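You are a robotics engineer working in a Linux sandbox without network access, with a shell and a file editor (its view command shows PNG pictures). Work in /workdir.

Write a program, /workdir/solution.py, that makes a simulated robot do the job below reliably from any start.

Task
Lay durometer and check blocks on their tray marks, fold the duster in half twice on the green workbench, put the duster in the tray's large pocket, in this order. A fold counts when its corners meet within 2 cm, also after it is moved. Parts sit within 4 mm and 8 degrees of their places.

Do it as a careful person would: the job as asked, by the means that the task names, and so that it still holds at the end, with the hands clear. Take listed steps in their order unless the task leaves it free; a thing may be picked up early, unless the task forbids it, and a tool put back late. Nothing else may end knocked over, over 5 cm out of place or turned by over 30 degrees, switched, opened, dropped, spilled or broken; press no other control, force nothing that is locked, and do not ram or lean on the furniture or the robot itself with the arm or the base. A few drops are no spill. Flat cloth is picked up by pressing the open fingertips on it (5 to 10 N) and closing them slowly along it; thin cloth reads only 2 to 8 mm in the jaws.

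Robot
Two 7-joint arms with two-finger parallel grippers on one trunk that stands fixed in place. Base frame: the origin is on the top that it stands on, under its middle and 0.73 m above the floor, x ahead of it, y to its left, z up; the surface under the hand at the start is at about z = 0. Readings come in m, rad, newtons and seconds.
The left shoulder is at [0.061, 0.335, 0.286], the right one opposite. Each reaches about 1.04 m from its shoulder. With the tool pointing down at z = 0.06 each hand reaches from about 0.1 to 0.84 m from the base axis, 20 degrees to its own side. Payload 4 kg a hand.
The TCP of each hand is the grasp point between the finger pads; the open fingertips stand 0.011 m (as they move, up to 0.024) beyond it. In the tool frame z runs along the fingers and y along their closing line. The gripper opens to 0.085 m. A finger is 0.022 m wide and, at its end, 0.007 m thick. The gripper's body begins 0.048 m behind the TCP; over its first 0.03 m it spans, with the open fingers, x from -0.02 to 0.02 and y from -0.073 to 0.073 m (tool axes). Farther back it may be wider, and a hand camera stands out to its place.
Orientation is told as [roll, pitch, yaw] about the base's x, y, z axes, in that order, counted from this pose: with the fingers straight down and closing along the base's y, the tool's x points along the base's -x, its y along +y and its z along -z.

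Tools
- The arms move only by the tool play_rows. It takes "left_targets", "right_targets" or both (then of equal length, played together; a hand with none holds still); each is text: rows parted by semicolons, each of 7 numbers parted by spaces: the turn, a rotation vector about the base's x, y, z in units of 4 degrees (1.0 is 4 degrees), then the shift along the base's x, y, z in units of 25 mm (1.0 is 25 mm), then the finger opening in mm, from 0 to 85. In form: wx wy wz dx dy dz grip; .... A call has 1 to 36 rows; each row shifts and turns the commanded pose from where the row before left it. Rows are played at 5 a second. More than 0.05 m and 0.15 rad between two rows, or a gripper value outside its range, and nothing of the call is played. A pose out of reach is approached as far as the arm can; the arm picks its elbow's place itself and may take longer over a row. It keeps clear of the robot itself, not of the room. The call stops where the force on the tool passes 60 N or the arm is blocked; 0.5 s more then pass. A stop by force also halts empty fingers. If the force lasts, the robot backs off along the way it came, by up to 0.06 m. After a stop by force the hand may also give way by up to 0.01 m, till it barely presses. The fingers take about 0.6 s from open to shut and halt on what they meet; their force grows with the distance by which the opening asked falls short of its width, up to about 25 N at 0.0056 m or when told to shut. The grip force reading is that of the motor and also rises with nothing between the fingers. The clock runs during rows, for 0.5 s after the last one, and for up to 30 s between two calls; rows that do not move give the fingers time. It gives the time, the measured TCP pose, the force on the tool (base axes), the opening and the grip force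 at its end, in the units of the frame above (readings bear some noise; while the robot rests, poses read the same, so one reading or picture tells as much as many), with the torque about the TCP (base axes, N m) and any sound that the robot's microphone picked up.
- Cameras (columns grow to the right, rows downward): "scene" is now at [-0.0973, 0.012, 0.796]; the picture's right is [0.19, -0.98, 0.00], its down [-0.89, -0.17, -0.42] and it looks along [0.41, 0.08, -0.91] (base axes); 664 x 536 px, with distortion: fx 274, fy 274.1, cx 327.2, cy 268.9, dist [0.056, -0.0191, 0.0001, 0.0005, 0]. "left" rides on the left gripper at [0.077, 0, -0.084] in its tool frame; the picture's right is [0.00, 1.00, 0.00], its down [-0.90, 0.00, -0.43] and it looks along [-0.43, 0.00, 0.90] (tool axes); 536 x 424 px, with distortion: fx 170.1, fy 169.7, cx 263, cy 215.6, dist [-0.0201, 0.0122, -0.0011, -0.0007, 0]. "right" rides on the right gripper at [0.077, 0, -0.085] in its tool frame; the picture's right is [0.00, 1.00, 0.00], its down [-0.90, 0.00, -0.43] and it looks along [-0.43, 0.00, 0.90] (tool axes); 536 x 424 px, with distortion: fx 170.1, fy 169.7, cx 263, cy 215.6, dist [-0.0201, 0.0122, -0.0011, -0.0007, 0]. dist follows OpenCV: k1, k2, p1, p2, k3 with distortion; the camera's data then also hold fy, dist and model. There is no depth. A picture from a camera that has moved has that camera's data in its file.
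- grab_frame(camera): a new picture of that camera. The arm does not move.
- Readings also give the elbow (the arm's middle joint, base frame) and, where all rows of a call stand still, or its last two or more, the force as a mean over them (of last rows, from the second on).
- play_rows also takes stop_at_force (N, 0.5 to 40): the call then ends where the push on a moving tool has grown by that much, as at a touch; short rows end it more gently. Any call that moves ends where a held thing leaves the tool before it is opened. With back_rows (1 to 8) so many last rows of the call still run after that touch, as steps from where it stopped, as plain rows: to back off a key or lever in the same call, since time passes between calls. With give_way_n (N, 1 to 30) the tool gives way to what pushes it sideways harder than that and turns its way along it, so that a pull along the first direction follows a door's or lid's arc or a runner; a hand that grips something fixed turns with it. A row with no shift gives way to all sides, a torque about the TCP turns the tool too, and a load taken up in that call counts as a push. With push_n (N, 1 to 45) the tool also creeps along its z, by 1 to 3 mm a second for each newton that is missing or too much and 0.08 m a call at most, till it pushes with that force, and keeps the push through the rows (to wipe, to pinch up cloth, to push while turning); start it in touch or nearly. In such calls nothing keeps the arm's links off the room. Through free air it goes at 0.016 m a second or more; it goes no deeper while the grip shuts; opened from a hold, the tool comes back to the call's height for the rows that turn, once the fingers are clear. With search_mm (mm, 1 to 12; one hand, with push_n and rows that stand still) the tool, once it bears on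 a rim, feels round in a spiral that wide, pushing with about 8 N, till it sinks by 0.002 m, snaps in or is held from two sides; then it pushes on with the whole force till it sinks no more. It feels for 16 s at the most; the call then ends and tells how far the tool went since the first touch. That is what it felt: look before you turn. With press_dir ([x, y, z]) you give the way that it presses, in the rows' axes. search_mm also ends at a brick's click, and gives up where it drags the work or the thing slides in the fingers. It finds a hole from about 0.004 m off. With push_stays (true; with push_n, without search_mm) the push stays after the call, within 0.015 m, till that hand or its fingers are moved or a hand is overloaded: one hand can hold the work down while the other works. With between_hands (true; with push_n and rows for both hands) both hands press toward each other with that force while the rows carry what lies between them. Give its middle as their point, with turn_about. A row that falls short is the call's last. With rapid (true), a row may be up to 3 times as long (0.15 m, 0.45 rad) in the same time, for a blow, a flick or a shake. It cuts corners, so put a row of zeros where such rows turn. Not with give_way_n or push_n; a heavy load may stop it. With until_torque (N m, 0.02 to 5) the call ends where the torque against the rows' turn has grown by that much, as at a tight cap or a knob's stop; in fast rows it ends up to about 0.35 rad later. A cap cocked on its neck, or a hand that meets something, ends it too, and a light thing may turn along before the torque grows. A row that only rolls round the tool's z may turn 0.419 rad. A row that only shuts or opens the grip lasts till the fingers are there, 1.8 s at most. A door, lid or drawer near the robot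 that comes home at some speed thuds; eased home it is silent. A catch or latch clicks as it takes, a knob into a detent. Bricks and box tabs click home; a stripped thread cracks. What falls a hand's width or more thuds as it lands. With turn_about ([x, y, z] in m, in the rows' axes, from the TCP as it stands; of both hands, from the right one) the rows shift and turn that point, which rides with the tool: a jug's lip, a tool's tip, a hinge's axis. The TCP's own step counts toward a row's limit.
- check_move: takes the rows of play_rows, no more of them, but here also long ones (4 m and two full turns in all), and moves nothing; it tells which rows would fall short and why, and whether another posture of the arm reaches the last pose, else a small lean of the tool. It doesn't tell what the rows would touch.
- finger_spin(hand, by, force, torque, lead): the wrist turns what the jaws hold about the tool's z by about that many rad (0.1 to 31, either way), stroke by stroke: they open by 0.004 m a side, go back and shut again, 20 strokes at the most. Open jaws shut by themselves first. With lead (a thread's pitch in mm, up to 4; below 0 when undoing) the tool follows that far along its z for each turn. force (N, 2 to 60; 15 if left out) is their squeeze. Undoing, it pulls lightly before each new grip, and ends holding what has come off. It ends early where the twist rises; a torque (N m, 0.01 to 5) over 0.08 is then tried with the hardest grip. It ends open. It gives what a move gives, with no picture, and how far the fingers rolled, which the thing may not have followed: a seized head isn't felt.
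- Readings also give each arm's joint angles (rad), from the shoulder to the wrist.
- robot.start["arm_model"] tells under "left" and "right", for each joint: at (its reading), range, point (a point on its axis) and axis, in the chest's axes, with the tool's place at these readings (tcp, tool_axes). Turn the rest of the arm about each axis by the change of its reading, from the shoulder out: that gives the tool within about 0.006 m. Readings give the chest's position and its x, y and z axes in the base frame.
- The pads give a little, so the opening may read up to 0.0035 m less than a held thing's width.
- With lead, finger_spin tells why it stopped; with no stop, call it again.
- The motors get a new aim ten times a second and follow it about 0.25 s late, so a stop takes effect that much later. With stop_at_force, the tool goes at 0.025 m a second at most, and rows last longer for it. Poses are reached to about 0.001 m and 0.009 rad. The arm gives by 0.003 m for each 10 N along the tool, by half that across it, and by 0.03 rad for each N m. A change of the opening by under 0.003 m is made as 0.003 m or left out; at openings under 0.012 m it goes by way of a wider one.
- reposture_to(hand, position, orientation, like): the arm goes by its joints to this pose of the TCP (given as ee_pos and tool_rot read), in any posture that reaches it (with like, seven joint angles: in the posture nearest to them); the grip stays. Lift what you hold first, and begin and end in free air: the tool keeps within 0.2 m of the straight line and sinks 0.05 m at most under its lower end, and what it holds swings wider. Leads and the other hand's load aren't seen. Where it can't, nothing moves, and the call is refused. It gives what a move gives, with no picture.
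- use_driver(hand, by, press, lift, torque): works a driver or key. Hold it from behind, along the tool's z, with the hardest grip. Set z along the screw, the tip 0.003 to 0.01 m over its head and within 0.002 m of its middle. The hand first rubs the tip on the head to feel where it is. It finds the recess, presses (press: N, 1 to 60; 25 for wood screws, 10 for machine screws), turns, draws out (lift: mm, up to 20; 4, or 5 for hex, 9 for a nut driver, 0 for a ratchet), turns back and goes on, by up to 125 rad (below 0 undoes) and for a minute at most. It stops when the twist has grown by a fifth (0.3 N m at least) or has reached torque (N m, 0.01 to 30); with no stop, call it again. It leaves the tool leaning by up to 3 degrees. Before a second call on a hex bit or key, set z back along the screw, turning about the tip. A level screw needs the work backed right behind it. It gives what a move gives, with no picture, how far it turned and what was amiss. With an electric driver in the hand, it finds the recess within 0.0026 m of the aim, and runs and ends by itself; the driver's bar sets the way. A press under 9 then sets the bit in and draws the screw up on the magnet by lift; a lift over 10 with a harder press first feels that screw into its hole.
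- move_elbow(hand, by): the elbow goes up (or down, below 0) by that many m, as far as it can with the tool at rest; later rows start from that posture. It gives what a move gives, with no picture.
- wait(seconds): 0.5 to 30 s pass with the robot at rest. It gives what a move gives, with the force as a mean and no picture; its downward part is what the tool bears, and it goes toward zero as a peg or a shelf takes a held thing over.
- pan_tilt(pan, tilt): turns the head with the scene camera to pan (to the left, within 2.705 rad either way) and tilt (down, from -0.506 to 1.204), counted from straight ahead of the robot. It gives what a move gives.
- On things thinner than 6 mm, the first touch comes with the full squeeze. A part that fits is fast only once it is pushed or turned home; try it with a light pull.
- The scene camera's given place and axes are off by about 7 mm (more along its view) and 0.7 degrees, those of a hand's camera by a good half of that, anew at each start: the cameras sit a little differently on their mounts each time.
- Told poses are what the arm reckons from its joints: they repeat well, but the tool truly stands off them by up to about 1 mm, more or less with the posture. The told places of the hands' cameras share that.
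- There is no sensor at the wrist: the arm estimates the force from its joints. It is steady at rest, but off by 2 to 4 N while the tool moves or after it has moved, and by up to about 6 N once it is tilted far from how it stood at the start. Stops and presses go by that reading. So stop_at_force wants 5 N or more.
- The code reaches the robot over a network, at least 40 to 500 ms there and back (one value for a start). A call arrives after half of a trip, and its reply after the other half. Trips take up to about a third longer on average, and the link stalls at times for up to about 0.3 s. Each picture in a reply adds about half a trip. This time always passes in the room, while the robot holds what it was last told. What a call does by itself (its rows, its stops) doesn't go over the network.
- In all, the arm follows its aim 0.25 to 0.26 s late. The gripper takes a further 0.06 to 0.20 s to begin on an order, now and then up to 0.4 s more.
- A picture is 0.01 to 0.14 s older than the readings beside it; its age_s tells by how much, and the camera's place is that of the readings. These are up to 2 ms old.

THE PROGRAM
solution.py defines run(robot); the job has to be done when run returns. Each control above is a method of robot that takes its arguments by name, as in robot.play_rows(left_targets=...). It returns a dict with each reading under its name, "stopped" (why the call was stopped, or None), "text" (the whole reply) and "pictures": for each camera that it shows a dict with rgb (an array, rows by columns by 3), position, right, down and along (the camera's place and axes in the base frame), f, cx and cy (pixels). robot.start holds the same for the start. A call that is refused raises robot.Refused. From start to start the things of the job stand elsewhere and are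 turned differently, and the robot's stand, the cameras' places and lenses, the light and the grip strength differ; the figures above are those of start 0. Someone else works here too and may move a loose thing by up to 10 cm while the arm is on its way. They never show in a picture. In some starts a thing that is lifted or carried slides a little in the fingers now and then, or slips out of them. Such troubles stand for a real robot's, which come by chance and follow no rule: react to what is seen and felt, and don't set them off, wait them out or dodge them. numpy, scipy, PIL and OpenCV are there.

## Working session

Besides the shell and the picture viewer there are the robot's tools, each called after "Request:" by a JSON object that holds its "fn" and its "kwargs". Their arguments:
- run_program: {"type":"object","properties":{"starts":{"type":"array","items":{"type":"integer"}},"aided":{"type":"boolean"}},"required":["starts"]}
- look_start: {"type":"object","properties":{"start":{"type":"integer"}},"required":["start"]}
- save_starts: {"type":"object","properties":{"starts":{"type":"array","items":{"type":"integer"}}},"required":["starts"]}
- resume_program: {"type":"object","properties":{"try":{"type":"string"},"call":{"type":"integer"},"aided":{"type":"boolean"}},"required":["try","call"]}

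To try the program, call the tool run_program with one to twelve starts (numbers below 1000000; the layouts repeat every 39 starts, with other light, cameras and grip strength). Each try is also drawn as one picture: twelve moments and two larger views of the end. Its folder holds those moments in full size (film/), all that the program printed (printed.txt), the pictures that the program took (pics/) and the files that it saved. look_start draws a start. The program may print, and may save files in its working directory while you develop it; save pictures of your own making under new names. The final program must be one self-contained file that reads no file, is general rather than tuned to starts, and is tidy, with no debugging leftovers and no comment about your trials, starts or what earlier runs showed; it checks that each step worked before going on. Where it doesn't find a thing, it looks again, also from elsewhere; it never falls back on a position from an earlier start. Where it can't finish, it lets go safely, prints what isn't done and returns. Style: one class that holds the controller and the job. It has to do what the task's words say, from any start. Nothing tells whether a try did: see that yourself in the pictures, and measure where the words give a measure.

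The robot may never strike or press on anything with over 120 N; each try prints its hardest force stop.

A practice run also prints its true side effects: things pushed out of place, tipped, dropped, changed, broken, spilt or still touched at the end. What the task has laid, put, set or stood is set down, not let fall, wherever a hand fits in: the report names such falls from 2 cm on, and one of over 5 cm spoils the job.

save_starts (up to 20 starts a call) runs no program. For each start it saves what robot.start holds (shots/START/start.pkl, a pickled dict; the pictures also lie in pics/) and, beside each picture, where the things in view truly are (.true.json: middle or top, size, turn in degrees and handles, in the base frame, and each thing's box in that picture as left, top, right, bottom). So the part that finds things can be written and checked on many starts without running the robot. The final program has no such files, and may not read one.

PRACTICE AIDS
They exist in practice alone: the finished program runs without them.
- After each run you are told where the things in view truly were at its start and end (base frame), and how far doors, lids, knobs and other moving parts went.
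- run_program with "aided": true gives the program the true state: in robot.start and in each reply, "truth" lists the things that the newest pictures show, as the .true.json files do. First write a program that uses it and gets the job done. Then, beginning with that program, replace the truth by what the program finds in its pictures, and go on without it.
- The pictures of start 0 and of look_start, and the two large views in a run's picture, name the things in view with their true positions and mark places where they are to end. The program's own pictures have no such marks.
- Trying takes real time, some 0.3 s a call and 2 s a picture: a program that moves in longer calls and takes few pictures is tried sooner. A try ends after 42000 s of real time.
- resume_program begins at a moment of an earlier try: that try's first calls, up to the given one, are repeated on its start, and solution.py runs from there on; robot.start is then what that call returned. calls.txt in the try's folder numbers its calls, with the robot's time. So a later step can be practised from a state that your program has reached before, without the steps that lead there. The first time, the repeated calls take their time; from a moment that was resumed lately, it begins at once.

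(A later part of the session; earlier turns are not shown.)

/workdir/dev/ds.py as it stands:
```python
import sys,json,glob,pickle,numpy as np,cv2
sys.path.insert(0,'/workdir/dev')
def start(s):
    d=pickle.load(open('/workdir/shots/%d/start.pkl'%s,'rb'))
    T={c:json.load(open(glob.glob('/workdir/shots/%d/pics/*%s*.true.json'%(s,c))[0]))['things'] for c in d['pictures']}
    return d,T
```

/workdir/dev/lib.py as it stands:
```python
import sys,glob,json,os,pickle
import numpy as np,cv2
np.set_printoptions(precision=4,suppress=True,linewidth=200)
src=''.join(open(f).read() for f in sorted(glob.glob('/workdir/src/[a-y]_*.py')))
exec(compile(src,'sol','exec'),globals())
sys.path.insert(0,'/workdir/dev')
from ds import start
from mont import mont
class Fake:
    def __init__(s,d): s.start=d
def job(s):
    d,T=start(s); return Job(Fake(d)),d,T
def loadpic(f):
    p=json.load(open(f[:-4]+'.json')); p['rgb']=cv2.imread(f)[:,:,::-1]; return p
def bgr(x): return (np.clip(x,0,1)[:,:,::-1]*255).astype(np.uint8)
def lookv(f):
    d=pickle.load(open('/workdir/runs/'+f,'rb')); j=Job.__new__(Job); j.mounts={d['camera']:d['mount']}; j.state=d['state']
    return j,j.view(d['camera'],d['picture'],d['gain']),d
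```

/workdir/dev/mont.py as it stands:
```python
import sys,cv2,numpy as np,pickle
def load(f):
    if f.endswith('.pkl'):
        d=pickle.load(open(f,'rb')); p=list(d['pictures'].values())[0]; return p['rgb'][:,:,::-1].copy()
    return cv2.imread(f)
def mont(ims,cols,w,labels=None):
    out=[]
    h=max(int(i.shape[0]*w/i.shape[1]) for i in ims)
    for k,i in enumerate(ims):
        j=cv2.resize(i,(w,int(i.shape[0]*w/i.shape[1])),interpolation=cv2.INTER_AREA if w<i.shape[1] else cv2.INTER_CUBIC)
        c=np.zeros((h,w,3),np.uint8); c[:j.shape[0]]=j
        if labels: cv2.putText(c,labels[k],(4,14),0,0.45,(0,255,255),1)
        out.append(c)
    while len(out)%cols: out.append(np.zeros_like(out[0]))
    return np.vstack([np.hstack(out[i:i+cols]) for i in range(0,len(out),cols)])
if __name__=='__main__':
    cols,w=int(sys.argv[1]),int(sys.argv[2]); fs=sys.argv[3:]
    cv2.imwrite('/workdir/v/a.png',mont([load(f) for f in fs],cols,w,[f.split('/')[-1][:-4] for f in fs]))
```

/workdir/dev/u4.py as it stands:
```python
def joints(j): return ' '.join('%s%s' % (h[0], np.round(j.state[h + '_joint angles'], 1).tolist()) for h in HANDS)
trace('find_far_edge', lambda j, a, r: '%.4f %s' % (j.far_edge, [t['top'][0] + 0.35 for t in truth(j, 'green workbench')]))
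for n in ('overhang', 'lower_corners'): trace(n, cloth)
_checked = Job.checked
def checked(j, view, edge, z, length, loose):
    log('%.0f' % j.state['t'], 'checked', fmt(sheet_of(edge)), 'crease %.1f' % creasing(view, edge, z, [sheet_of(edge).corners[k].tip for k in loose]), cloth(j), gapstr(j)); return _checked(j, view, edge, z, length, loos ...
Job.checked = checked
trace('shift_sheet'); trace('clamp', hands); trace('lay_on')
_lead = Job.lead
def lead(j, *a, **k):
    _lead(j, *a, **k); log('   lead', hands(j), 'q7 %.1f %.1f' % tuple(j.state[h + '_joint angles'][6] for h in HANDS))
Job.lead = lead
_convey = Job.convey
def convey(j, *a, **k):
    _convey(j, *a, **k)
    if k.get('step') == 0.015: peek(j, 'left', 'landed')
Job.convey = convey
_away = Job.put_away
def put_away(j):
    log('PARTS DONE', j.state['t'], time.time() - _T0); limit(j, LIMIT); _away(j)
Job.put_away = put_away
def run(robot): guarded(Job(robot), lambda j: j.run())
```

```bash
cd /workdir; cat dev/r6.py; cat dev/mk4.sh; cat dev/ck1022.txt; ls dev | tr '\n' ' '
```

```text
_clamp2 = Job.clamp
def clamp2(j, *a):
    r = _clamp2(j, *a); peek(j, 'left', 'clamped'); return r
Job.clamp = clamp2
def experiment(j):
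    s = j.sheet(np.array([0.32, j.workplace()]))
    j.shift_sheet({hand: c.tip for hand, c in far_corners(s).items()}, 0.0195)
    j.fold_sheet(0.012)
    j.turn_strip(j.folded(0.12, SIDE, 0.2, [FAR_LEFT, FAR_RIGHT]))
    j.fold_strip()
    j.find_tray_by_parts()
    j.turn_packet(j.folded(0.22, SIDE / 2, 0.15, [NEAR_LEFT]))
    j.lift_in()
#!/bin/bash
# mk4.sh exp ckfile "extra line"
cd /workdir; (cat src/[a-y]_*.py dev/hooks.py dev/trace.py dev/u4.py dev/r0.py dev/$1.py dev/$2; echo "LIMIT = 600"; echo "$3") > solution.py; python3 -m py_compile solution.py; rm -rf __pycache__
CK = {'mounts': {'scene': [0.0, 0.0, 0.0, 0.0, 0.0, 0.0], 'left': [0.0048, 0.00284, 0.00438, -0.00588, 0.00428, -0.00356], 'right': [0.00142, -0.00022, 0.00308, -0.0024, -0.00319, 0.0011]}, 'gains': {'scene': [1.0016, 1.1581, 1.2488], 'left': [0.8672, 0.9975, 1.0543], 'right': [0.9054, 1.0, 1.0274]}, 'far_edge': 0.5195, 'B': [0.169, 0.1475], 'T': [0.3174, 0.403]}
bad63.pkl base.py ck.py ck1022.txt ckc.py cl.py cl.sh crop.py ds.py e1.py e10.py e11.py e12.py e2.py e3.py e4.py e5.py e6.py e7.py e8.py e9.py ed.py enh.py f1.py fing.py fl.sh geo.py hooks.py jaw.py judge.py k1.py k2.py kin.py lib.py lp.py lq.py lv.py lz.py mk.sh mk2.sh mk3.sh mk4.sh mkck.py mock.py mont.py p1.py pl.sh pv.py r0.py r1.py r2.py r3.py r4.py r5.py r6.py r7.py res61.pkl rows68.pkl src_041 src_042 src_043 src_044 src_045 src_046 src_051 src_052 src_054 src_061 t.py t2.py t60.py t61.py t62.py t63.py t64.py t65.py t66.py t67.py t68.py t69.py t70.py t71.py t72.py t73.py t74.py t75.py t76.py t77.py t78.py t79.py t80.py t81.py t82.py t83.py t84.py t85.py t86.py t87.py t88.py t_br.py t_corner.py t_corner2.py t_dis.py t_duro.py t_duro2.py t_edge.py t_edge2.py t_h2.py t_heap.py t_intray.py t_lab.py t_lop.py t_over.py t_pocket.py t_sheet.py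 t_size.py t_tumb.py t_wood.py trace.py u1.py u2.py u3.py u4.py view.py x1.py x2.py x3.py x4.py x5.py zoom.py 
```

```bash
cd /workdir; cat src/c_motion.py; ls runs | tail -20
```

```text
class Job:
    def __init__(self, robot):
        self.robot = robot
        self.state = dict(robot.start)
        self.grip = {hand: min(85.0, 1000 * robot.start[hand + "_width"]) for hand in HANDS}
        self.aim = {}
        self.mounts = {camera: np.zeros(6) for camera in robot.start["pictures"]}
        self.gains = {camera: self.balance(camera, picture) for camera, picture in robot.start["pictures"].items()}
        self.calibrated = set()
        self.bench = self.far_edge = self.tray = self.heap = self.sight = self.hold = None
        self.places, self.finger_side = {}, {}

    # ------------------------------------------------------------------ arms

    def position(self, hand):
        return np.array(self.state[hand + "_ee_pos"])

    def width(self, hand):
        return self.state[hand + "_width"]

    def azimuth(self, hand, point):
        return heading(np.asarray(point)[:2] - SHOULDER[hand][:2])

    def radius(self, hand, point):
        return distance(point, SHOULDER[hand])

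    def pose(self, hand):
        """Position, yaw and lean. The yaw is unwrapped so that it follows the last joint."""
        turn = Rotation.from_euler("xyz", self.state[hand + "_tool_rot"]).as_matrix()
        tilt = unit(np.cross(UP, turn[:, 2])) * math.acos(min(1.0, turn[2, 2]))
        yaw = heading((Rotation.from_rotvec(-tilt).as_matrix() @ turn)[:, 0])
        position = self.position(hand)
        azimuth = self.azimuth(hand, position)
        forearm = heading(position + TOOL * turn[:, 2] - self.state[hand + "_elbow"])
        roll = self.state[hand + "_joint angles"][6]
        guess = PI + azimuth + wrap(forearm - azimuth) + (-roll if hand == "left" else roll)
        guess = self.aim[hand][3] if hand in self.aim and turn[2, 2] < 0.9 else guess
        return np.array([*position, guess + wrap(yaw - guess), tilt[0], tilt[1]])

    def easy_yaw(self, hand, point):
        """The yaw at which the last joint is in the middle of its range."""
        return self.azimuth(hand, point) + PI + (-0.35 if hand == "left" else 0.35)

    def yaw_for(self, hand, point, yaw, period=PI):
        """Of the equivalent yaws, one well within the wrist's range and near the present one."""
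        easy, now = self.easy_yaw(hand, point), self.pose(hand)[3]
        choices = [yaw + k * period for k in range(-8, 9)]
        return min(choices, key=lambda y: abs(y - now) + 20 * max(0.0, abs(y - easy) - 2.15))

    def strain(self, hand, position, tilt):
        """How far the wrist is outside the range that the arm reaches with ease, 0 inside."""
        along = attitude(0.0, tilt)[:, 2]
        wrist = np.asarray(position) - TOOL * along - SHOULDER[hand]
        level, span = math.hypot(wrist[0], wrist[1]), np.linalg.norm(wrist)
        bend = (span ** 2 + FOREARM ** 2 - UPPER_ARM ** 2) / (2 * span * FOREARM)
        slope = math.atan2(wrist[2], level) - math.acos(np.clip(bend, -1, 1))
        forearm = at(unit(wrist[:2]) * math.cos(slope), math.sin(slope))
        kink = math.acos(np.clip(forearm @ along, -1, 1))
        return max(0.0, 0.262 - span, span - 0.70, 0.2 * (kink - 1.85))

    def lean(self, hand, position, axis=None):
        """The least lean about the given level axis (else away from the shoulder) that reaches."""
        if axis is None:
            axis = -normal(towards(self.azimuth(hand, position)))
        tilts = [sign * angle * axis for angle in np.arange(0, 1.0, 0.02) for sign in (1, -1)]
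        strains = []
        for tilt in tilts:
            strains.append(self.strain(hand, position[:3], tilt))
            if strains[-1] == 0:
                break
        return tilts[int(np.argmin(strains))]

    def move(self, paths, step=0.045, turn=0.135, hold=0, pressing=False, **options):
        """Takes the hands through their waypoints together. True if they came to the last ones.

        A hand that presses on something lags its aim, so its rows count from that aim.
        """
        paths = {hand: path if isinstance(path, list) else [path] for hand, path in paths.items()}
        aim = {hand: self.aim[hand] if pressing else self.pose(hand) for hand in paths}
        rows = {hand: [] for hand in paths}
        for k in range(max(len(path) for path in paths.values())):
            goals, count = {}, 1
            for hand, path in paths.items():
                goal = aim[hand].copy()
                if k < len(path):
                    position, yaw, grip, tilt = path[k]
                    goal[:3] = goal[:3] if position is None else position
                    goal[3] = goal[3] if yaw is None else yaw
                    if tilt is not None or position is not None:
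                        goal[4:] = self.lean(hand, goal) if tilt is None else tilt
                    self.grip[hand] = self.grip[hand] if grip is None else grip
                goals[hand], change = goal, goal - aim[hand]
                length = step[k] if isinstance(step, list) else step
                count = max(count, math.ceil(np.linalg.norm(change[:3]) / length),
                            math.ceil(np.linalg.norm(change[3:]) / turn))
            for hand, goal in goals.items():
                poses = np.linspace(aim[hand], goal, count + 1)
                for a, b in zip(poses, poses[1:]):
                    spin = Rotation.from_matrix(attitude(b[3], b[4:]) @ attitude(a[3], a[4:]).T).as_rotvec()
                    rows[hand].append([*np.degrees(spin) / 4, *(b[:3] - a[:3]) / 0.025, self.grip[hand]])
                aim[hand] = goal
        for hand in rows:
            rows[hand] += [[0] * 6 + [self.grip[hand]]] * hold
        self.aim.update(aim)
        return self.play(rows, **options) and all(self.arrived(hand) for hand in paths)

    def play(self, rows, **options):
        for first in range(0, len(next(iter(rows.values()))), 36):
            targets = {hand + "_targets": ";".join(" ".join("%.4f" % v for v in row) for row in part[first:first + 36])
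                       for hand, part in rows.items()}
            self.state.update(self.robot.play_rows(**targets, **options))
            if self.state["stopped"]:
                return False
        return True

    def arrived(self, hand):
        miss = self.pose(hand) - self.aim[hand]
        return np.linalg.norm(miss[:3]) < 0.008 and np.abs(miss[3:]).max() < 0.06

    def line(self, hand, start, goal, yaw_from, yaw_to):
        """Positions and yaws along a straight line, on which the last joint turns evenly."""
        points = np.linspace(start, goal, math.ceil(distance(start, goal) / 0.09) + 2)[:, :3]
        twists = np.linspace(yaw_from - self.easy_yaw(hand, start), yaw_to - self.easy_yaw(hand, goal), len(points))
        return [(point, self.easy_yaw(hand, point) + twist) for point, twist in zip(points, twists)][1:]

    def travel(self, goals):
        """Takes empty hands to their waypoints, above everything that lies on the bench."""
        paths = {}
        for hand, (position, yaw, grip, tilt) in goals.items():
            now = self.pose(hand)
            floor = CRUISE if distance(now, position) > 0.12 else min(CRUISE, position[2])
            start, end = at(now, max(now[2], floor)), at(position, max(position[2], floor))
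            stations = self.line(hand, start, end, now[3], now[3] if yaw is None else yaw)[:-1]
            paths[hand] = [way(start, tilt=now[4:])] * int(start[2] > now[2] + 0.035)
            paths[hand] += [way(point, turn, grip) for point, turn in stations] + [way(position, yaw, grip, tilt)]
        arrived = not paths or self.move(paths, step=0.049, turn=0.145, hold=1)
        for hand in paths:
            if self.position(hand)[2] > 0.2:
                self.raise_elbow(hand)
        return arrived

    def raise_elbow(self, hand):
        """Restores the usual posture, elbow above the line to the hand, if the arm has drifted from it."""
        joints, position = self.state[hand + "_joint angles"], self.position(hand)
        if joints[1] < -0.2 or abs(joints[2]) > 1.1:
            azimuth = self.azimuth(hand, position)
            roll = (self.pose(hand)[3] - PI - azimuth) * (-1 if hand == "left" else 1)
            try:
                self.state.update(self.robot.reposture_to(
                    hand=hand, position=position.tolist(), orientation=self.state[hand + "_tool_rot"],
                    like=[-azimuth, 0.4, 0.0, joints[3], 0.0, 1.0, roll]))
            except self.robot.Refused as refusal:
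                print("the %s arm keeps its posture: %s" % (hand, refusal))

    def twist(self, hand):
        return self.pose(hand)[3] - self.easy_yaw(hand, self.position(hand))

    def parking(self, *hands):
        """Waypoints out of the way, for those of the hands that are not there yet."""
        return {hand: way(PARKING[hand], self.easy_yaw(hand, PARKING[hand]) + np.clip(self.twist(hand), -1.5, 1.5))
                for hand in hands if np.linalg.norm(self.position(hand) - PARKING[hand]) > 0.02}
054_start154
054_start20
054_start33
055_start141
056_start141
057_start120
058_start120
059_start120
060_start120
061_start1020
061_start1022
061_start1023
061_start1027
061_start1029
061_start1032
062_start1022
063_start1022
064_start1022
065_start1022
066_start1022
```

```bash
cd /workdir; for s in 1020 1022 1023 1027 1029 1032; do echo == $s; cat runs/061_start$s/printed.txt | cut -c1-150 | head -40; tail -1 runs/061_start$s/calls.txt | cut -c1-120; done; cat dev/r0.py; cat dev/u4.py; cat dev/trace.py; cat dev/hooks.py
```

```text
== 1020
duster: its corners do not meet
duster: the hands were stopped
duster: its corner does not hang over the bench's edge
Not done: folding the duster and putting it into the pocket (the duster is not spread out)
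528 1242.8 s play_rows
== 1022
duster: no other corner shows
duster: it is not in the fingers
Not done: folding the duster and putting it into the pocket (the duster is not spread out)
348 749.3 s play_rows
== 1023
durometer: it is not in the fingers
duster: no other corner shows
duster: its corners do not meet
duster: no other corner shows
duster: its corners do not meet
duster: no other corner shows
duster: its corners do not meet
623 1672.9 s reposture_to
== 1027
294 648.3 s play_rows
== 1029
235 497.5 s play_rows
== 1032
yellow: it is not in the fingers
213 463.1 s play_rows
def revived(robot):
    j = Job.__new__(Job); j.robot = robot; j.state = dict(robot.start); j.hold = j.sight = j.heap = None; j.places = {}; j.aim = {}
    j.mounts = {k: np.array(v) for k, v in CK['mounts'].items()}; j.gains = {k: np.array(v) for k, v in CK['gains'].items()}
    j.far_edge = CK['far_edge']; j.bench = rectangle(np.array(CK['B']), np.array([0.35, 0.55]), 0.0); j.tray = Place(np.array(CK['T']), PI / 2, 0.0)
    j.calibrated = set(HANDS); j.grip = {h: 0.0 if j.width(h) < 0.01 else min(85.0, 1000 * j.width(h)) for h in HANDS}
    return j
def run(robot): guarded(revived(robot), experiment)
def joints(j): return ' '.join('%s%s' % (h[0], np.round(j.state[h + '_joint angles'], 1).tolist()) for h in HANDS)
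trace('find_far_edge', lambda j, a, r: '%.4f %s' % (j.far_edge, [t['top'][0] + 0.35 for t in truth(j, 'green workbench')]))
for n in ('overhang', 'lower_corners'): trace(n, cloth)
_checked = Job.checked
def checked(j, view, edge, z, length, loose):
    log('%.0f' % j.state['t'], 'checked', fmt(sheet_of(edge)), 'crease %.1f' % creasing(view, edge, z, [sheet_of(edge).corners[k].tip for k in loose]), cloth(j), gapstr(j)); return _checked(j, view, edge, z, length, loose)
Job.checked = checked
trace('shift_sheet'); trace('clamp', hands); trace('lay_on')
_lead = Job.lead
def lead(j, *a, **k):
    _lead(j, *a, **k); log('   lead', hands(j), 'q7 %.1f %.1f' % tuple(j.state[h + '_joint angles'][6] for h in HANDS))
Job.lead = lead
_convey = Job.convey
def convey(j, *a, **k):
    _convey(j, *a, **k)
    if k.get('step') == 0.015: peek(j, 'left', 'landed')
Job.convey = convey
_away = Job.put_away
def put_away(j):
    log('PARTS DONE', j.state['t'], time.time() - _T0); limit(j, LIMIT); _away(j)
Job.put_away = put_away
def run(robot): guarded(Job(robot), lambda j: j.run())
import traceback, functools
def near_truth(j, name, point):
    T = [t for t in j.state.get('truth', []) if t['name'] == ('dial durometer' if name == 'durometer' else 'check block')]
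    return min(T, key=lambda t: distance(t['centre'], point)) if T else None
_look = Job.look
def look(j, camera):
    r = j.robot.grab_frame(camera=camera); j.state['truth'] = r.get('truth', []); _N[0] += 1
    v = j.view(camera, r['pictures'][camera], j.gains[camera])
    pickle.dump(dict(picture=r['pictures'][camera], camera=camera, gain=j.gains[camera], mount=j.mounts[camera].copy(), truth=r.get('truth', []), state={k: v for k, v in j.state.items() if k not in ('pictures', 'arm_model')}), open('look_%03d.pkl' % _N[0], 'wb'))
    return v
Job.look = look
def fmt(x):
    if isinstance(x, Place): return 'P(%.1f %.1f a%.1f z%.0f%s)' % (1000 * x.point[0], 1000 * x.point[1], math.degrees(x.angle), 1000 * x.base, ' TIP%.2f' % x.shape.tipping if x.shape and x.shape.tipping else ' ASKEW' if x.shape in ASKEW.values() else '')
    if isinstance(x, Corner): return 'C(%.0f %.0f in%.0f a%.0f b%.0f)' % (*(1000 * x.tip), math.degrees(heading(x.inward)), math.degrees(x.angle), 1000 * x.blunt)
    if isinstance(x, Pinch): return 'Pi(%.0f %.0f y%.2f w%.0f)' % (*(1000 * x.anchor), x.yaw, x.opening)
    if isinstance(x, Sheet): return 'S(%s %s a%.0f b%s E%.2f)' % (mm(x.middle), mm(2 * x.half), math.degrees(x.angle), mm([c.blunt for c in x.corners]), share(x.edge))
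    if isinstance(x, dict): return '{' + ' '.join(k[0] + ':' + fmt(v) for k, v in x.items()) + '}'
    if isinstance(x, np.ndarray) and x.size > 8: return 'E%.2f' % share(x) if x.ndim == 2 and x.shape[1] == 2 else '..'
    if isinstance(x, Hold): return 'H(%s %s %.2f %.1f%s)' % (x.hand[0], x.name[0], x.pitch, x.turn, ' ASKEW' if x.shape is ASKEW[x.name] else '')
    if isinstance(x, View): return 'view%d' % _N[0]
    if isinstance(x, np.ndarray): return str(x.round(3).tolist())
    if isinstance(x, (float, np.floating)): return '%.4f' % x
    if isinstance(x, (tuple, list)): return '[' + ' '.join(fmt(y) for y in x) + ']'
    return str(x)
def trace(name, after=None):
    f = getattr(Job, name)
    @functools.wraps(f)
    def g(j, *a, **k):
        try: r = f(j, *a, **k)
        except TROUBLES as e: log('%.0f' % j.state['t'], name, fmt(a), 'SETBACK', e, '' if isinstance(e, Setback) else traceback.format_exc()); raise
        log('%.0f' % j.state['t'], name, fmt(a), '->', fmt(r), after(j, a, r) if after else '')
        return r
    setattr(Job, name, g)
def cmp_truth(j, a, r):
    t = r and near_truth(j, a[1], r.point)
    return 'err %s yaw %.1f z %s tilt %s' % ((1000 * (r.point - t['centre'][:2])).round(1), math.degrees(wrap(r.angle - math.radians(t['yaw']))), t['centre'][2], t['tilt']) if t else ''
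def held(j, a, r):
    t = near_truth(j, a[1], j.position('left')); p = j.pose('left')
    return 'held rel %s z %.4f yaw %.1f tilt %s' % ((1000 * frame(p[3]) @ (t['centre'][:2] - p[:2])).round(1), t['centre'][2] - p[2], t['yaw'] - math.degrees(wrap(p[3])), t['tilt']) if t else ''
trace('part', cmp_truth); trace('mark', held); trace('calibrate', lambda j, a, r: str(j.mounts[a[0]].round(4)))
trace('pick', lambda j, a, r: 'w %s' % j.width(r[0].hand)); trace('lower', lambda j, a, r: 'touch' if j.state['stopped'] else ''); trace('seated'); trace('lay');

def cloth(j, a=None, r=None):
    d = truth(j, 'duster')
    return 'view%d ' % _N[0] + (' '.join(mm(c) for c in d[0]['own_corners']) + ' open %s top %s' % (d[0]['lies_open'], d[0]['top_z']) if d else '')
def hands(j, a=None, r=None): return ' '.join('%s%s w%.1f F%s' % (h[0], mm(j.position(h)), 1000 * j.width(h), np.round(j.state[h + '_contact_force']).astype(int).tolist()) for h in HANDS)
trace('gather', hands); trace('spread', hands); trace('tauten', hands)
trace('whole_outline', cloth)
_raise = Job.raise_elbow
def raise_elbow(j, h):
    q = list(j.state[h + '_joint angles']); t = j.state['t']; _raise(j, h)
    if t != j.state['t']: log('reposture', h, q, j.state[h + '_joint angles'], j.state['t'] - t)
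Job.raise_elbow = raise_elbow
def guarded(j, f):
    try: f(j)
    except Exception: log(traceback.format_exc()); print(traceback.format_exc()[-200:])
    log('done', j.state['t'], time.time() - _T0)

def gapstr(j):
    d = truth(j, 'duster')
    if not d: return ''
    C = np.array(d[0]['own_corners']); D = [(np.linalg.norm(C[a] - C[b]), a, b) for a in range(4) for b in range(a)]
    return ' gaps ' + ' '.join('%d%d%s' % (a, b, mm(C[a] - C[b])) for n, a, b in D if n < 0.08) + ' max %d' % (1000 * max([n for n, a, b in D if n < 0.08] or [0]))
trace('sheet', lambda j, a, r: cloth(j) + gapstr(j)); trace('examine', cloth)
for n in ('trail', 'drape', 'best_side', 'spread_out', 'fold_sheet', 'fold_strip', 'lift_in', 'put_down', 'fetch', 'hand_over', 'search', 'insert'): trace(n)
trace('find_tray_by_parts', lambda j, a, r: fmt(j.tray) + str([t['centre'] for t in truth(j, 'wooden kit tray')]))
trace('outline_in_tray', lambda j, a, r: cloth(j) + gapstr(j) + (' ' + fmt(sheet_of(r)) + ' out %.3f' % outside(r, j.pocket_outline()).max() if r is not None else ''))
def peek(j, camera, tag):
    j.look(camera); log('%.0f' % j.state['t'], 'peek', tag, cloth(j), gapstr(j), hands(j))
class Enough(Exception): pass
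def limit(j, seconds):
    end = j.state['t'] + seconds; play = j.play
    def limited(rows, **k):
        if j.state['t'] > end: raise Enough()
        return play(rows, **k)
    j.play = limited


# ---- dev hooks
import pickle, time
_LOG = open('log.txt', 'w'); _T0 = time.time(); _N = [0]
def log(*a): print(*a, file=_LOG, flush=True)
def mm(a): return '(' + ' '.join('%d' % round(1000 * v) for v in a) + ')'
def truth(j, name): return [t for t in j.state.get('truth', []) if t['name'] == name]
def snap(j, cam, tag='', quiet=False):
    r = j.robot.grab_frame(camera=cam); j.state.update(r)
    pickle.dump(dict(j.state), open('snap_%03d_%s_%s.pkl' % (_N[0], cam, tag), 'wb')); _N[0] += 1
    d = truth(j, 'duster')
    if d:
        if not quiet: log('snap', _N[0] - 1, tag, ' '.join(mm(c) for c in d[0]['own_corners']), d[0]['lies_open'])
        return np.array(d[0]['own_corners'])
def show(j, tag, h): log(tag, 't', j.state['t'], h, mm(j.position(h)), 'F', j.state[h + '_contact_force'], 'w', j.width(h), j.state[h + '_grasp_force'])
_move = Job.move
def move(j, paths, **kw):
    ok = _move(j, paths, **kw)
    if not ok and 'stop_at_force' not in kw:
        log('  SHORT t', j.state['t'], j.state['stopped'], [l for l in j.state['text'].split('\n') if 'short' in l or 'reach' in l][:2])
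        for h in paths: log('   ', h, 'miss', (j.pose(h) - j.aim[h]).round(3), 'aim', j.aim[h].round(3), j.state[h + '_joint angles'])
    return ok
Job.move = move
```

```bash
cd /workdir; ls runs/065_start1022 runs/065_start1022/pics; cat runs/065_start1022/log.txt | cut -c1-200 | tail -60; cat dev/lq.py; cat dev/lv.py
```

```text
runs/065_start1022:
calls.txt
film
film.png
log.txt
look_001.pkl
look_002.pkl
look_003.pkl
look_004.pkl
look_005.pkl
look_006.pkl
look_007.pkl
look_008.pkl
pics
printed.txt
solution.py

runs/065_start1022/pics:
299_right.json
299_right.png
304_left.json
304_left.png
305_right.json
305_right.png
307_left.json
307_left.png
313_left.json
313_left.png
314_right.json
314_right.png
316_left.json
316_left.png
319_right.json
319_right.png
521 sheet [[0.32, -0.03]] -> S((292 -43) (275 329) a-3 b(16 10 43 8) E0.81) view1 (421 -208 3) (422 98 24) (173 62 21) (201 -125 6) open 0.8 top 0.029 gaps  max 0
529 shift_sheet [{l:[0.439, 0.113] r:[0.42, -0.215]} 0.0195] -> None 
531 overhang [left [0.52, 0.135]] -> 0.1300 view2 (536 -187 -7) (530 119 21) (221 111 1) (312 -117 6) open 0.81 top 0.026
531 overhang [right [0.52, -0.195]] -> -0.1930 view3 (536 -187 -7) (530 119 21) (221 111 1) (312 -117 6) open 0.81 top 0.026
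537 clamp [0.3300 [0.0050 0.0020]] -> [-0.0315 0.2720] l(537 127 13) w1.7 F[1, -2, 1] r(538 -190 12) w1.7 F[-1, -1, -3]
537 peek clamped view4 (530 -189 11) (514 117 6) (223 106 1) (320 -119 5) open 0.79 top 0.026  gaps  max 0 l(537 127 13) w1.7 F[1, -2, 1] r(538 -190 12) w1.7 F[-1, -1, -3]
   lead l(540 124 52) w1.7 F[-1, -2, -3] r(540 -188 52) w1.7 F[-3, -2, -5] q7 1.3 0.4
   lead l(562 125 357) w1.7 F[1, -3, -3] r(562 -188 357) w1.7 F[-4, -1, -6] q7 1.5 0.8
   lead l(269 124 168) w1.7 F[0, -2, -2] r(268 -188 168) w1.7 F[-3, -1, -4] q7 2.6 0.8
   lead l(392 125 97) w1.7 F[-1, -1, -1] r(392 -188 98) w1.7 F[-4, -3, -4] q7 1.8 0.5
548 lower_corners [[-0.0315 0.2720] -0.0400 1 0.0120] -> {l:[0.467, 0.137] r:[0.464, -0.181]} view6 (384 -189 93) (372 120 81) (465 134 7) (462 -179 1) open 0.53 top 0.093
551 peek landed view7 (454 -173 26) (444 121 17) (469 137 7) (464 -184 8) open 0.5 top 0.028  gaps 21(25 16 -10) 30(10 -11 -18) max 31 l(467 129 27) w1.7 F[-1, 0, -1] r(464 -174 28) w1.7 F[-1, -2, -2]
554 lay_on [[-0.0315 0.2720] {l:[0.467, 0.137] r:[0.464, -0.181]} 0.0020 0.0100 [0.8000 0.0000 0.1000] 16.0000] -> None 
554 fold_sheet [0.0120] -> None 
557 checked S((387 -24) (164 336) a-1 b(8 1 1 9) E0.51) crease 17.5 view8 (467 -181 6) (441 125 16) (470 138 4) (464 -184 6) open 0.5 top 0.017  gaps 21(29 13 -12) 30(-3 -3 0) max 33
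Traceback (most recent call last):
  File "solution.py", line 1768, in guarded
    try: f(j)
         ~^^^
  File "solution.py", line 1827, in experiment
    j.turn_strip(j.folded(0.12, SIDE, 0.2, [FAR_LEFT, FAR_RIGHT]))
                 ~~~~~~~~^^^^^^^^^^^^^^^^^^^^^^^^^^^^^^^^^^^^^^^^
  File "solution.py", line 1637, in folded
    return self.checked(view, self.outline(view, near, 0.32, 0.0015), 0.001, length, loose)
           ~~~~~~~~~~~~^^^^^^^^^^^^^^^^^^^^^^^^^^^^^^^^^^^^^^^^^^^^^^^^^^^^^^^^^^^^^^^^^^^^
  File "solution.py", line 1795, in checked
    log('%.0f' % j.state['t'], 'checked', fmt(sheet_of(edge)), 'crease %.1f' % creasing(view, edge, z, [sheet_of(edge).corners[k].tip for k in loose]), cloth(j), gapstr(j)); return _checked(j, view, e
                                                                                                                                                                                     ~~~~~~~~^^^^^^^^^^^
  File "solution.py", line 1630, in checked
    raise Setback("its corners do not meet")
<run_path>.Setback: its corners do not meet

done 557.4 235.18861985206604
# lq.py RUN cols w first last : plan views of dev-run looks, centred on the duster
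from lib import *
run,cols,w=sys.argv[1],int(sys.argv[2]),int(sys.argv[3]); ims=[];lab=[]
N=[int(a) for a in sys.argv[4:]]
for n in N:
    j,v,d=lookv('%s/look_%03d.pkl'%(run,n)); D=[t for t in d['truth'] if t['name']=='duster']
    C=np.array(D[0]['own_corners']); c=(C[:,:2].min(0)+C[:,:2].max(0))/2; h=.22
    p=plan_view(v,c,h,.002,2*h/w); im=bgr(p.rgb[::-1,::-1]).copy()
    for q in C: cv2.circle(im,(int((c[1]+h-q[1])/2/h*w),int((c[0]+h-q[0])/2/h*w)),2,(255,0,0),1)
    ims.append(im); lab.append('%d %s'%(n,d['camera']))
cv2.imwrite('/workdir/v/a.png',mont(ims,cols,w,lab))
from lib import *
cols,w=int(sys.argv[1]),int(sys.argv[2]); ims=[];lab=[]
for f in sys.argv[3:]:
    j,v,d=lookv(f); im=d['picture']['rgb'][:,:,::-1].copy()
    for du in [t for t in d.get('truth',[]) if t['name']=='duster']:
        for k,q in enumerate(project(v,np.array(du['own_corners']))): cv2.circle(im,tuple(np.round(q).astype(int)),3,(255,0,0),1)
    ims.append(im[:380,90:610] if im.shape[1]>600 else im[:350]); lab.append(f.replace('start','').replace('look_','')[:-4])
cv2.imwrite('/workdir/v/a.png',mont(ims,cols,w,lab))
```

```bash
cd /workdir/dev; python3 lv.py 2 700 065_start1022/look_001.pkl 065_start1022/look_002.pkl 065_start1022/look_003.pkl 065_start1022/look_004.pkl 2>&1 | tail -3; cat lib.py; cat t88.py
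```

```text
import sys,glob,json,os,pickle
import numpy as np,cv2
np.set_printoptions(precision=4,suppress=True,linewidth=200)
src=''.join(open(f).read() for f in sorted(glob.glob('/workdir/src/[a-y]_*.py')))
exec(compile(src,'sol','exec'),globals())
sys.path.insert(0,'/workdir/dev')
from ds import start
from mont import mont
class Fake:
    def __init__(s,d): s.start=d
def job(s):
    d,T=start(s); return Job(Fake(d)),d,T
def loadpic(f):
    p=json.load(open(f[:-4]+'.json')); p['rgb']=cv2.imread(f)[:,:,::-1]; return p
def bgr(x): return (np.clip(x,0,1)[:,:,::-1]*255).astype(np.uint8)
def lookv(f):
    d=pickle.load(open('/workdir/runs/'+f,'rb')); j=Job.__new__(Job); j.mounts={d['camera']:d['mount']}; j.state=d['state']
    return j,j.view(d['camera'],d['picture'],d['gain']),d
# corner shortness in the overhang views, against truth
from lib import *
import re
for run in sorted(glob.glob('/workdir/runs/05[2-9]_start*')+glob.glob('/workdir/runs/06[05]_start*')):
    if not os.path.exists(run+'/log.txt'): continue
    L=open(run+'/log.txt').read()
    for m in re.finditer(r'overhang \[(\w+) \[(\S+), (\S+)\]\] -> (\S+) view(\d+)',L):
        hand,guess,k=m[1],np.array([float(m[2]),float(m[3])]),int(m[5])
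        f=run+'/look_%03d.pkl'%k
        d=pickle.load(open(f,'rb'))
        B=[t for t in d['truth'] if t['name']=='green workbench']; D=[t for t in d['truth'] if t['name']=='duster']
        if not D or not B or D[0]['lies_open']<.7: continue
        j=Job.__new__(Job); j.mounts={hand:d['mount']}; j.bench=rectangle(np.array(B[0]['top'][:2]),np.array([.35,.55]),0.); j.tray=Place(np.array([3,3.]),PI/2,0.)
        v=j.view(hand,d['picture'],d['gain']); fe=B[0]['top'][0]+.35; side=float(m[4])
        e=j.outline(v,guess,.12,.001); ins=SENSE[hand]*(side-e[:,1])
        prof=[round(1000*(e[(ins<b)&(ins>a),0].max()-fe)) for a,b in ((-.01,.008),(.008,.016),(.016,.024),(.024,.04),(.04,.07))]
        C=np.array(D[0]['own_corners']); c=C[distance(C,guess).argmin()]
        print(run[-12:],k,hand[0],'true over %.0f in %.0f z %.0f'%(1000*(c[0]-fe),1000*SENSE[hand]*(side-c[1]),1000*c[2]),prof)
```

View /workdir/v/a.png

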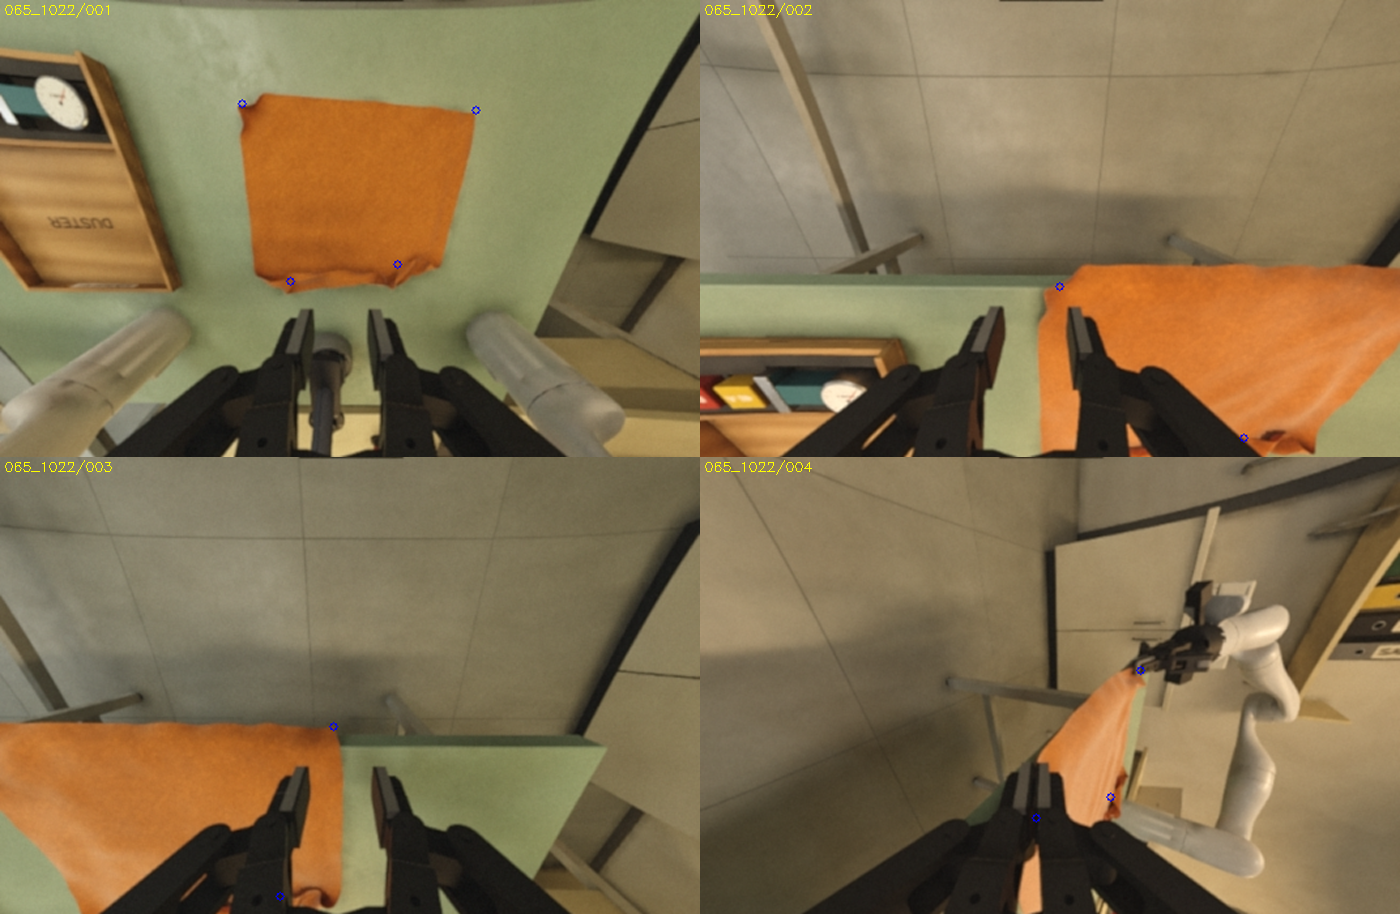

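```bash
cd /workdir/dev; time python3 t88.py 2>&1 | tail -50; cat ed.py
```

```text
053_start114 82 l true over 27 in 0 z -6 [30, 30, 29, 27, 28]
053_start114 83 r true over 18 in 4 z -20 [26, 25, 25, 28, 28]
/053_start43 50 l true over 11 in 1 z -21 [18, 19, 22, 25, 27]
/053_start43 51 r true over 19 in 0 z -16 [25, 24, 24, 24, 23]
/053_start58 59 l true over 23 in -1 z -20 [30, 28, 28, 28, 27]
/053_start58 60 r true over 8 in 2 z -29 [23, 27, 27, 25, 27]
/053_start86 61 l true over 18 in 4 z -20 [26, 26, 26, 25, 25]
/053_start86 62 r true over 13 in -1 z -22 [20, 19, 19, 25, 26]
/053_start86 76 l true over 22 in 5 z -17 [28, 28, 27, 25, 25]
/053_start86 77 r true over 19 in 1 z -14 [24, 23, 22, 22, 21]
054_start120 58 l true over 5 in 7 z -29 [17, 18, 19, 27, 28]
054_start120 59 r true over 6 in 7 z -27 [15, 14, 14, 18, 26]
054_start120 60 l true over 4 in 5 z -30 [17, 17, 20, 27, 27]
054_start120 61 r true over 1 in 7 z -31 [13, 14, 15, 20, 28]
054_start120 66 l true over 1 in 3 z -27 [16, 17, 17, 22, 23]
054_start120 67 r true over 8 in 7 z -25 [16, 15, 14, 17, 26]
054_start127 65 l true over 12 in 4 z -27 [24, 26, 26, 24, 25]
054_start127 66 r true over 9 in 10 z -27 [17, 18, 15, 22, 23]
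054_start141 50 l true over 23 in -1 z -14 [29, 29, 29, 29, 28]
054_start141 51 r true over 24 in -1 z -13 [28, 28, 27, 26, 27]
054_start141 101 l true over 16 in 8 z -21 [23, 23, 19, 29, 29]
054_start141 102 r true over 17 in 2 z -19 [24, 24, 24, 27, 27]
054_start154 55 l true over 25 in -2 z -10 [28, 28, 28, 28, 28]
054_start154 56 r true over 22 in 11 z -13 [22, 26, 25, 24, 25]
/054_start20 66 l true over 20 in 0 z -12 [25, 25, 24, 24, 24]
/054_start20 67 r true over 22 in -3 z -2 [24, 24, 24, 24, 25]
/054_start33 55 l true over 30 in 4 z -20 [27, 24, 18, 24, 24]
/054_start33 56 r true over 15 in 4 z -18 [22, 22, 22, 23, 21]
/054_start33 77 l true over 10 in 2 z -26 [22, 24, 25, 25, 23]
/054_start33 78 r true over 26 in 10 z -6 [21, 28, 28, 27, 29]
057_start120 1 l true over 15 in 5 z -15 [22, 22, 23, 27, 28]
057_start120 2 r true over 13 in 6 z -16 [19, 19, 17, 20, 27]
058_start120 1 l true over 15 in 4 z -18 [23, 23, 24, 28, 29]
058_start120 2 r true over 12 in 5 z -19 [19, 18, 16, 21, 28]
059_start120 1 l true over 10 in 4 z -25 [22, 21, 22, 26, 27]
059_start120 2 r true over 9 in 6 z -24 [18, 17, 15, 20, 27]
060_start120 1 l true over 12 in 3 z -9 [19, 19, 19, 22, 24]
060_start120 2 r true over 11 in 6 z -10 [15, 15, 14, 16, 20]
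65_start1022 2 l true over 10 in 11 z 21 [-1, 3, 12, 20, 21]
65_start1022 3 r true over 16 in 6 z -7 [18, 19, 18, 19, 22]
def sub(f, old, new, count=1):
    f='/workdir/'+f; s=open(f).read(); assert s.count(old)>=1, (f, old)
    assert count!=1 or s.count(old)==1, ('multi', f, old)
    open(f,'w').write(s.replace(old,new))
A,C,D,P,F,G,H,I='src/a_head.py','src/c_motion.py','src/d_vision.py','src/e_parts.py','src/f_cloth.py','src/g_unfold.py','src/h_fold.py','src/i_job.py'
real	0m1.620s
user	0m1.689s
sys	0m0.128s
```

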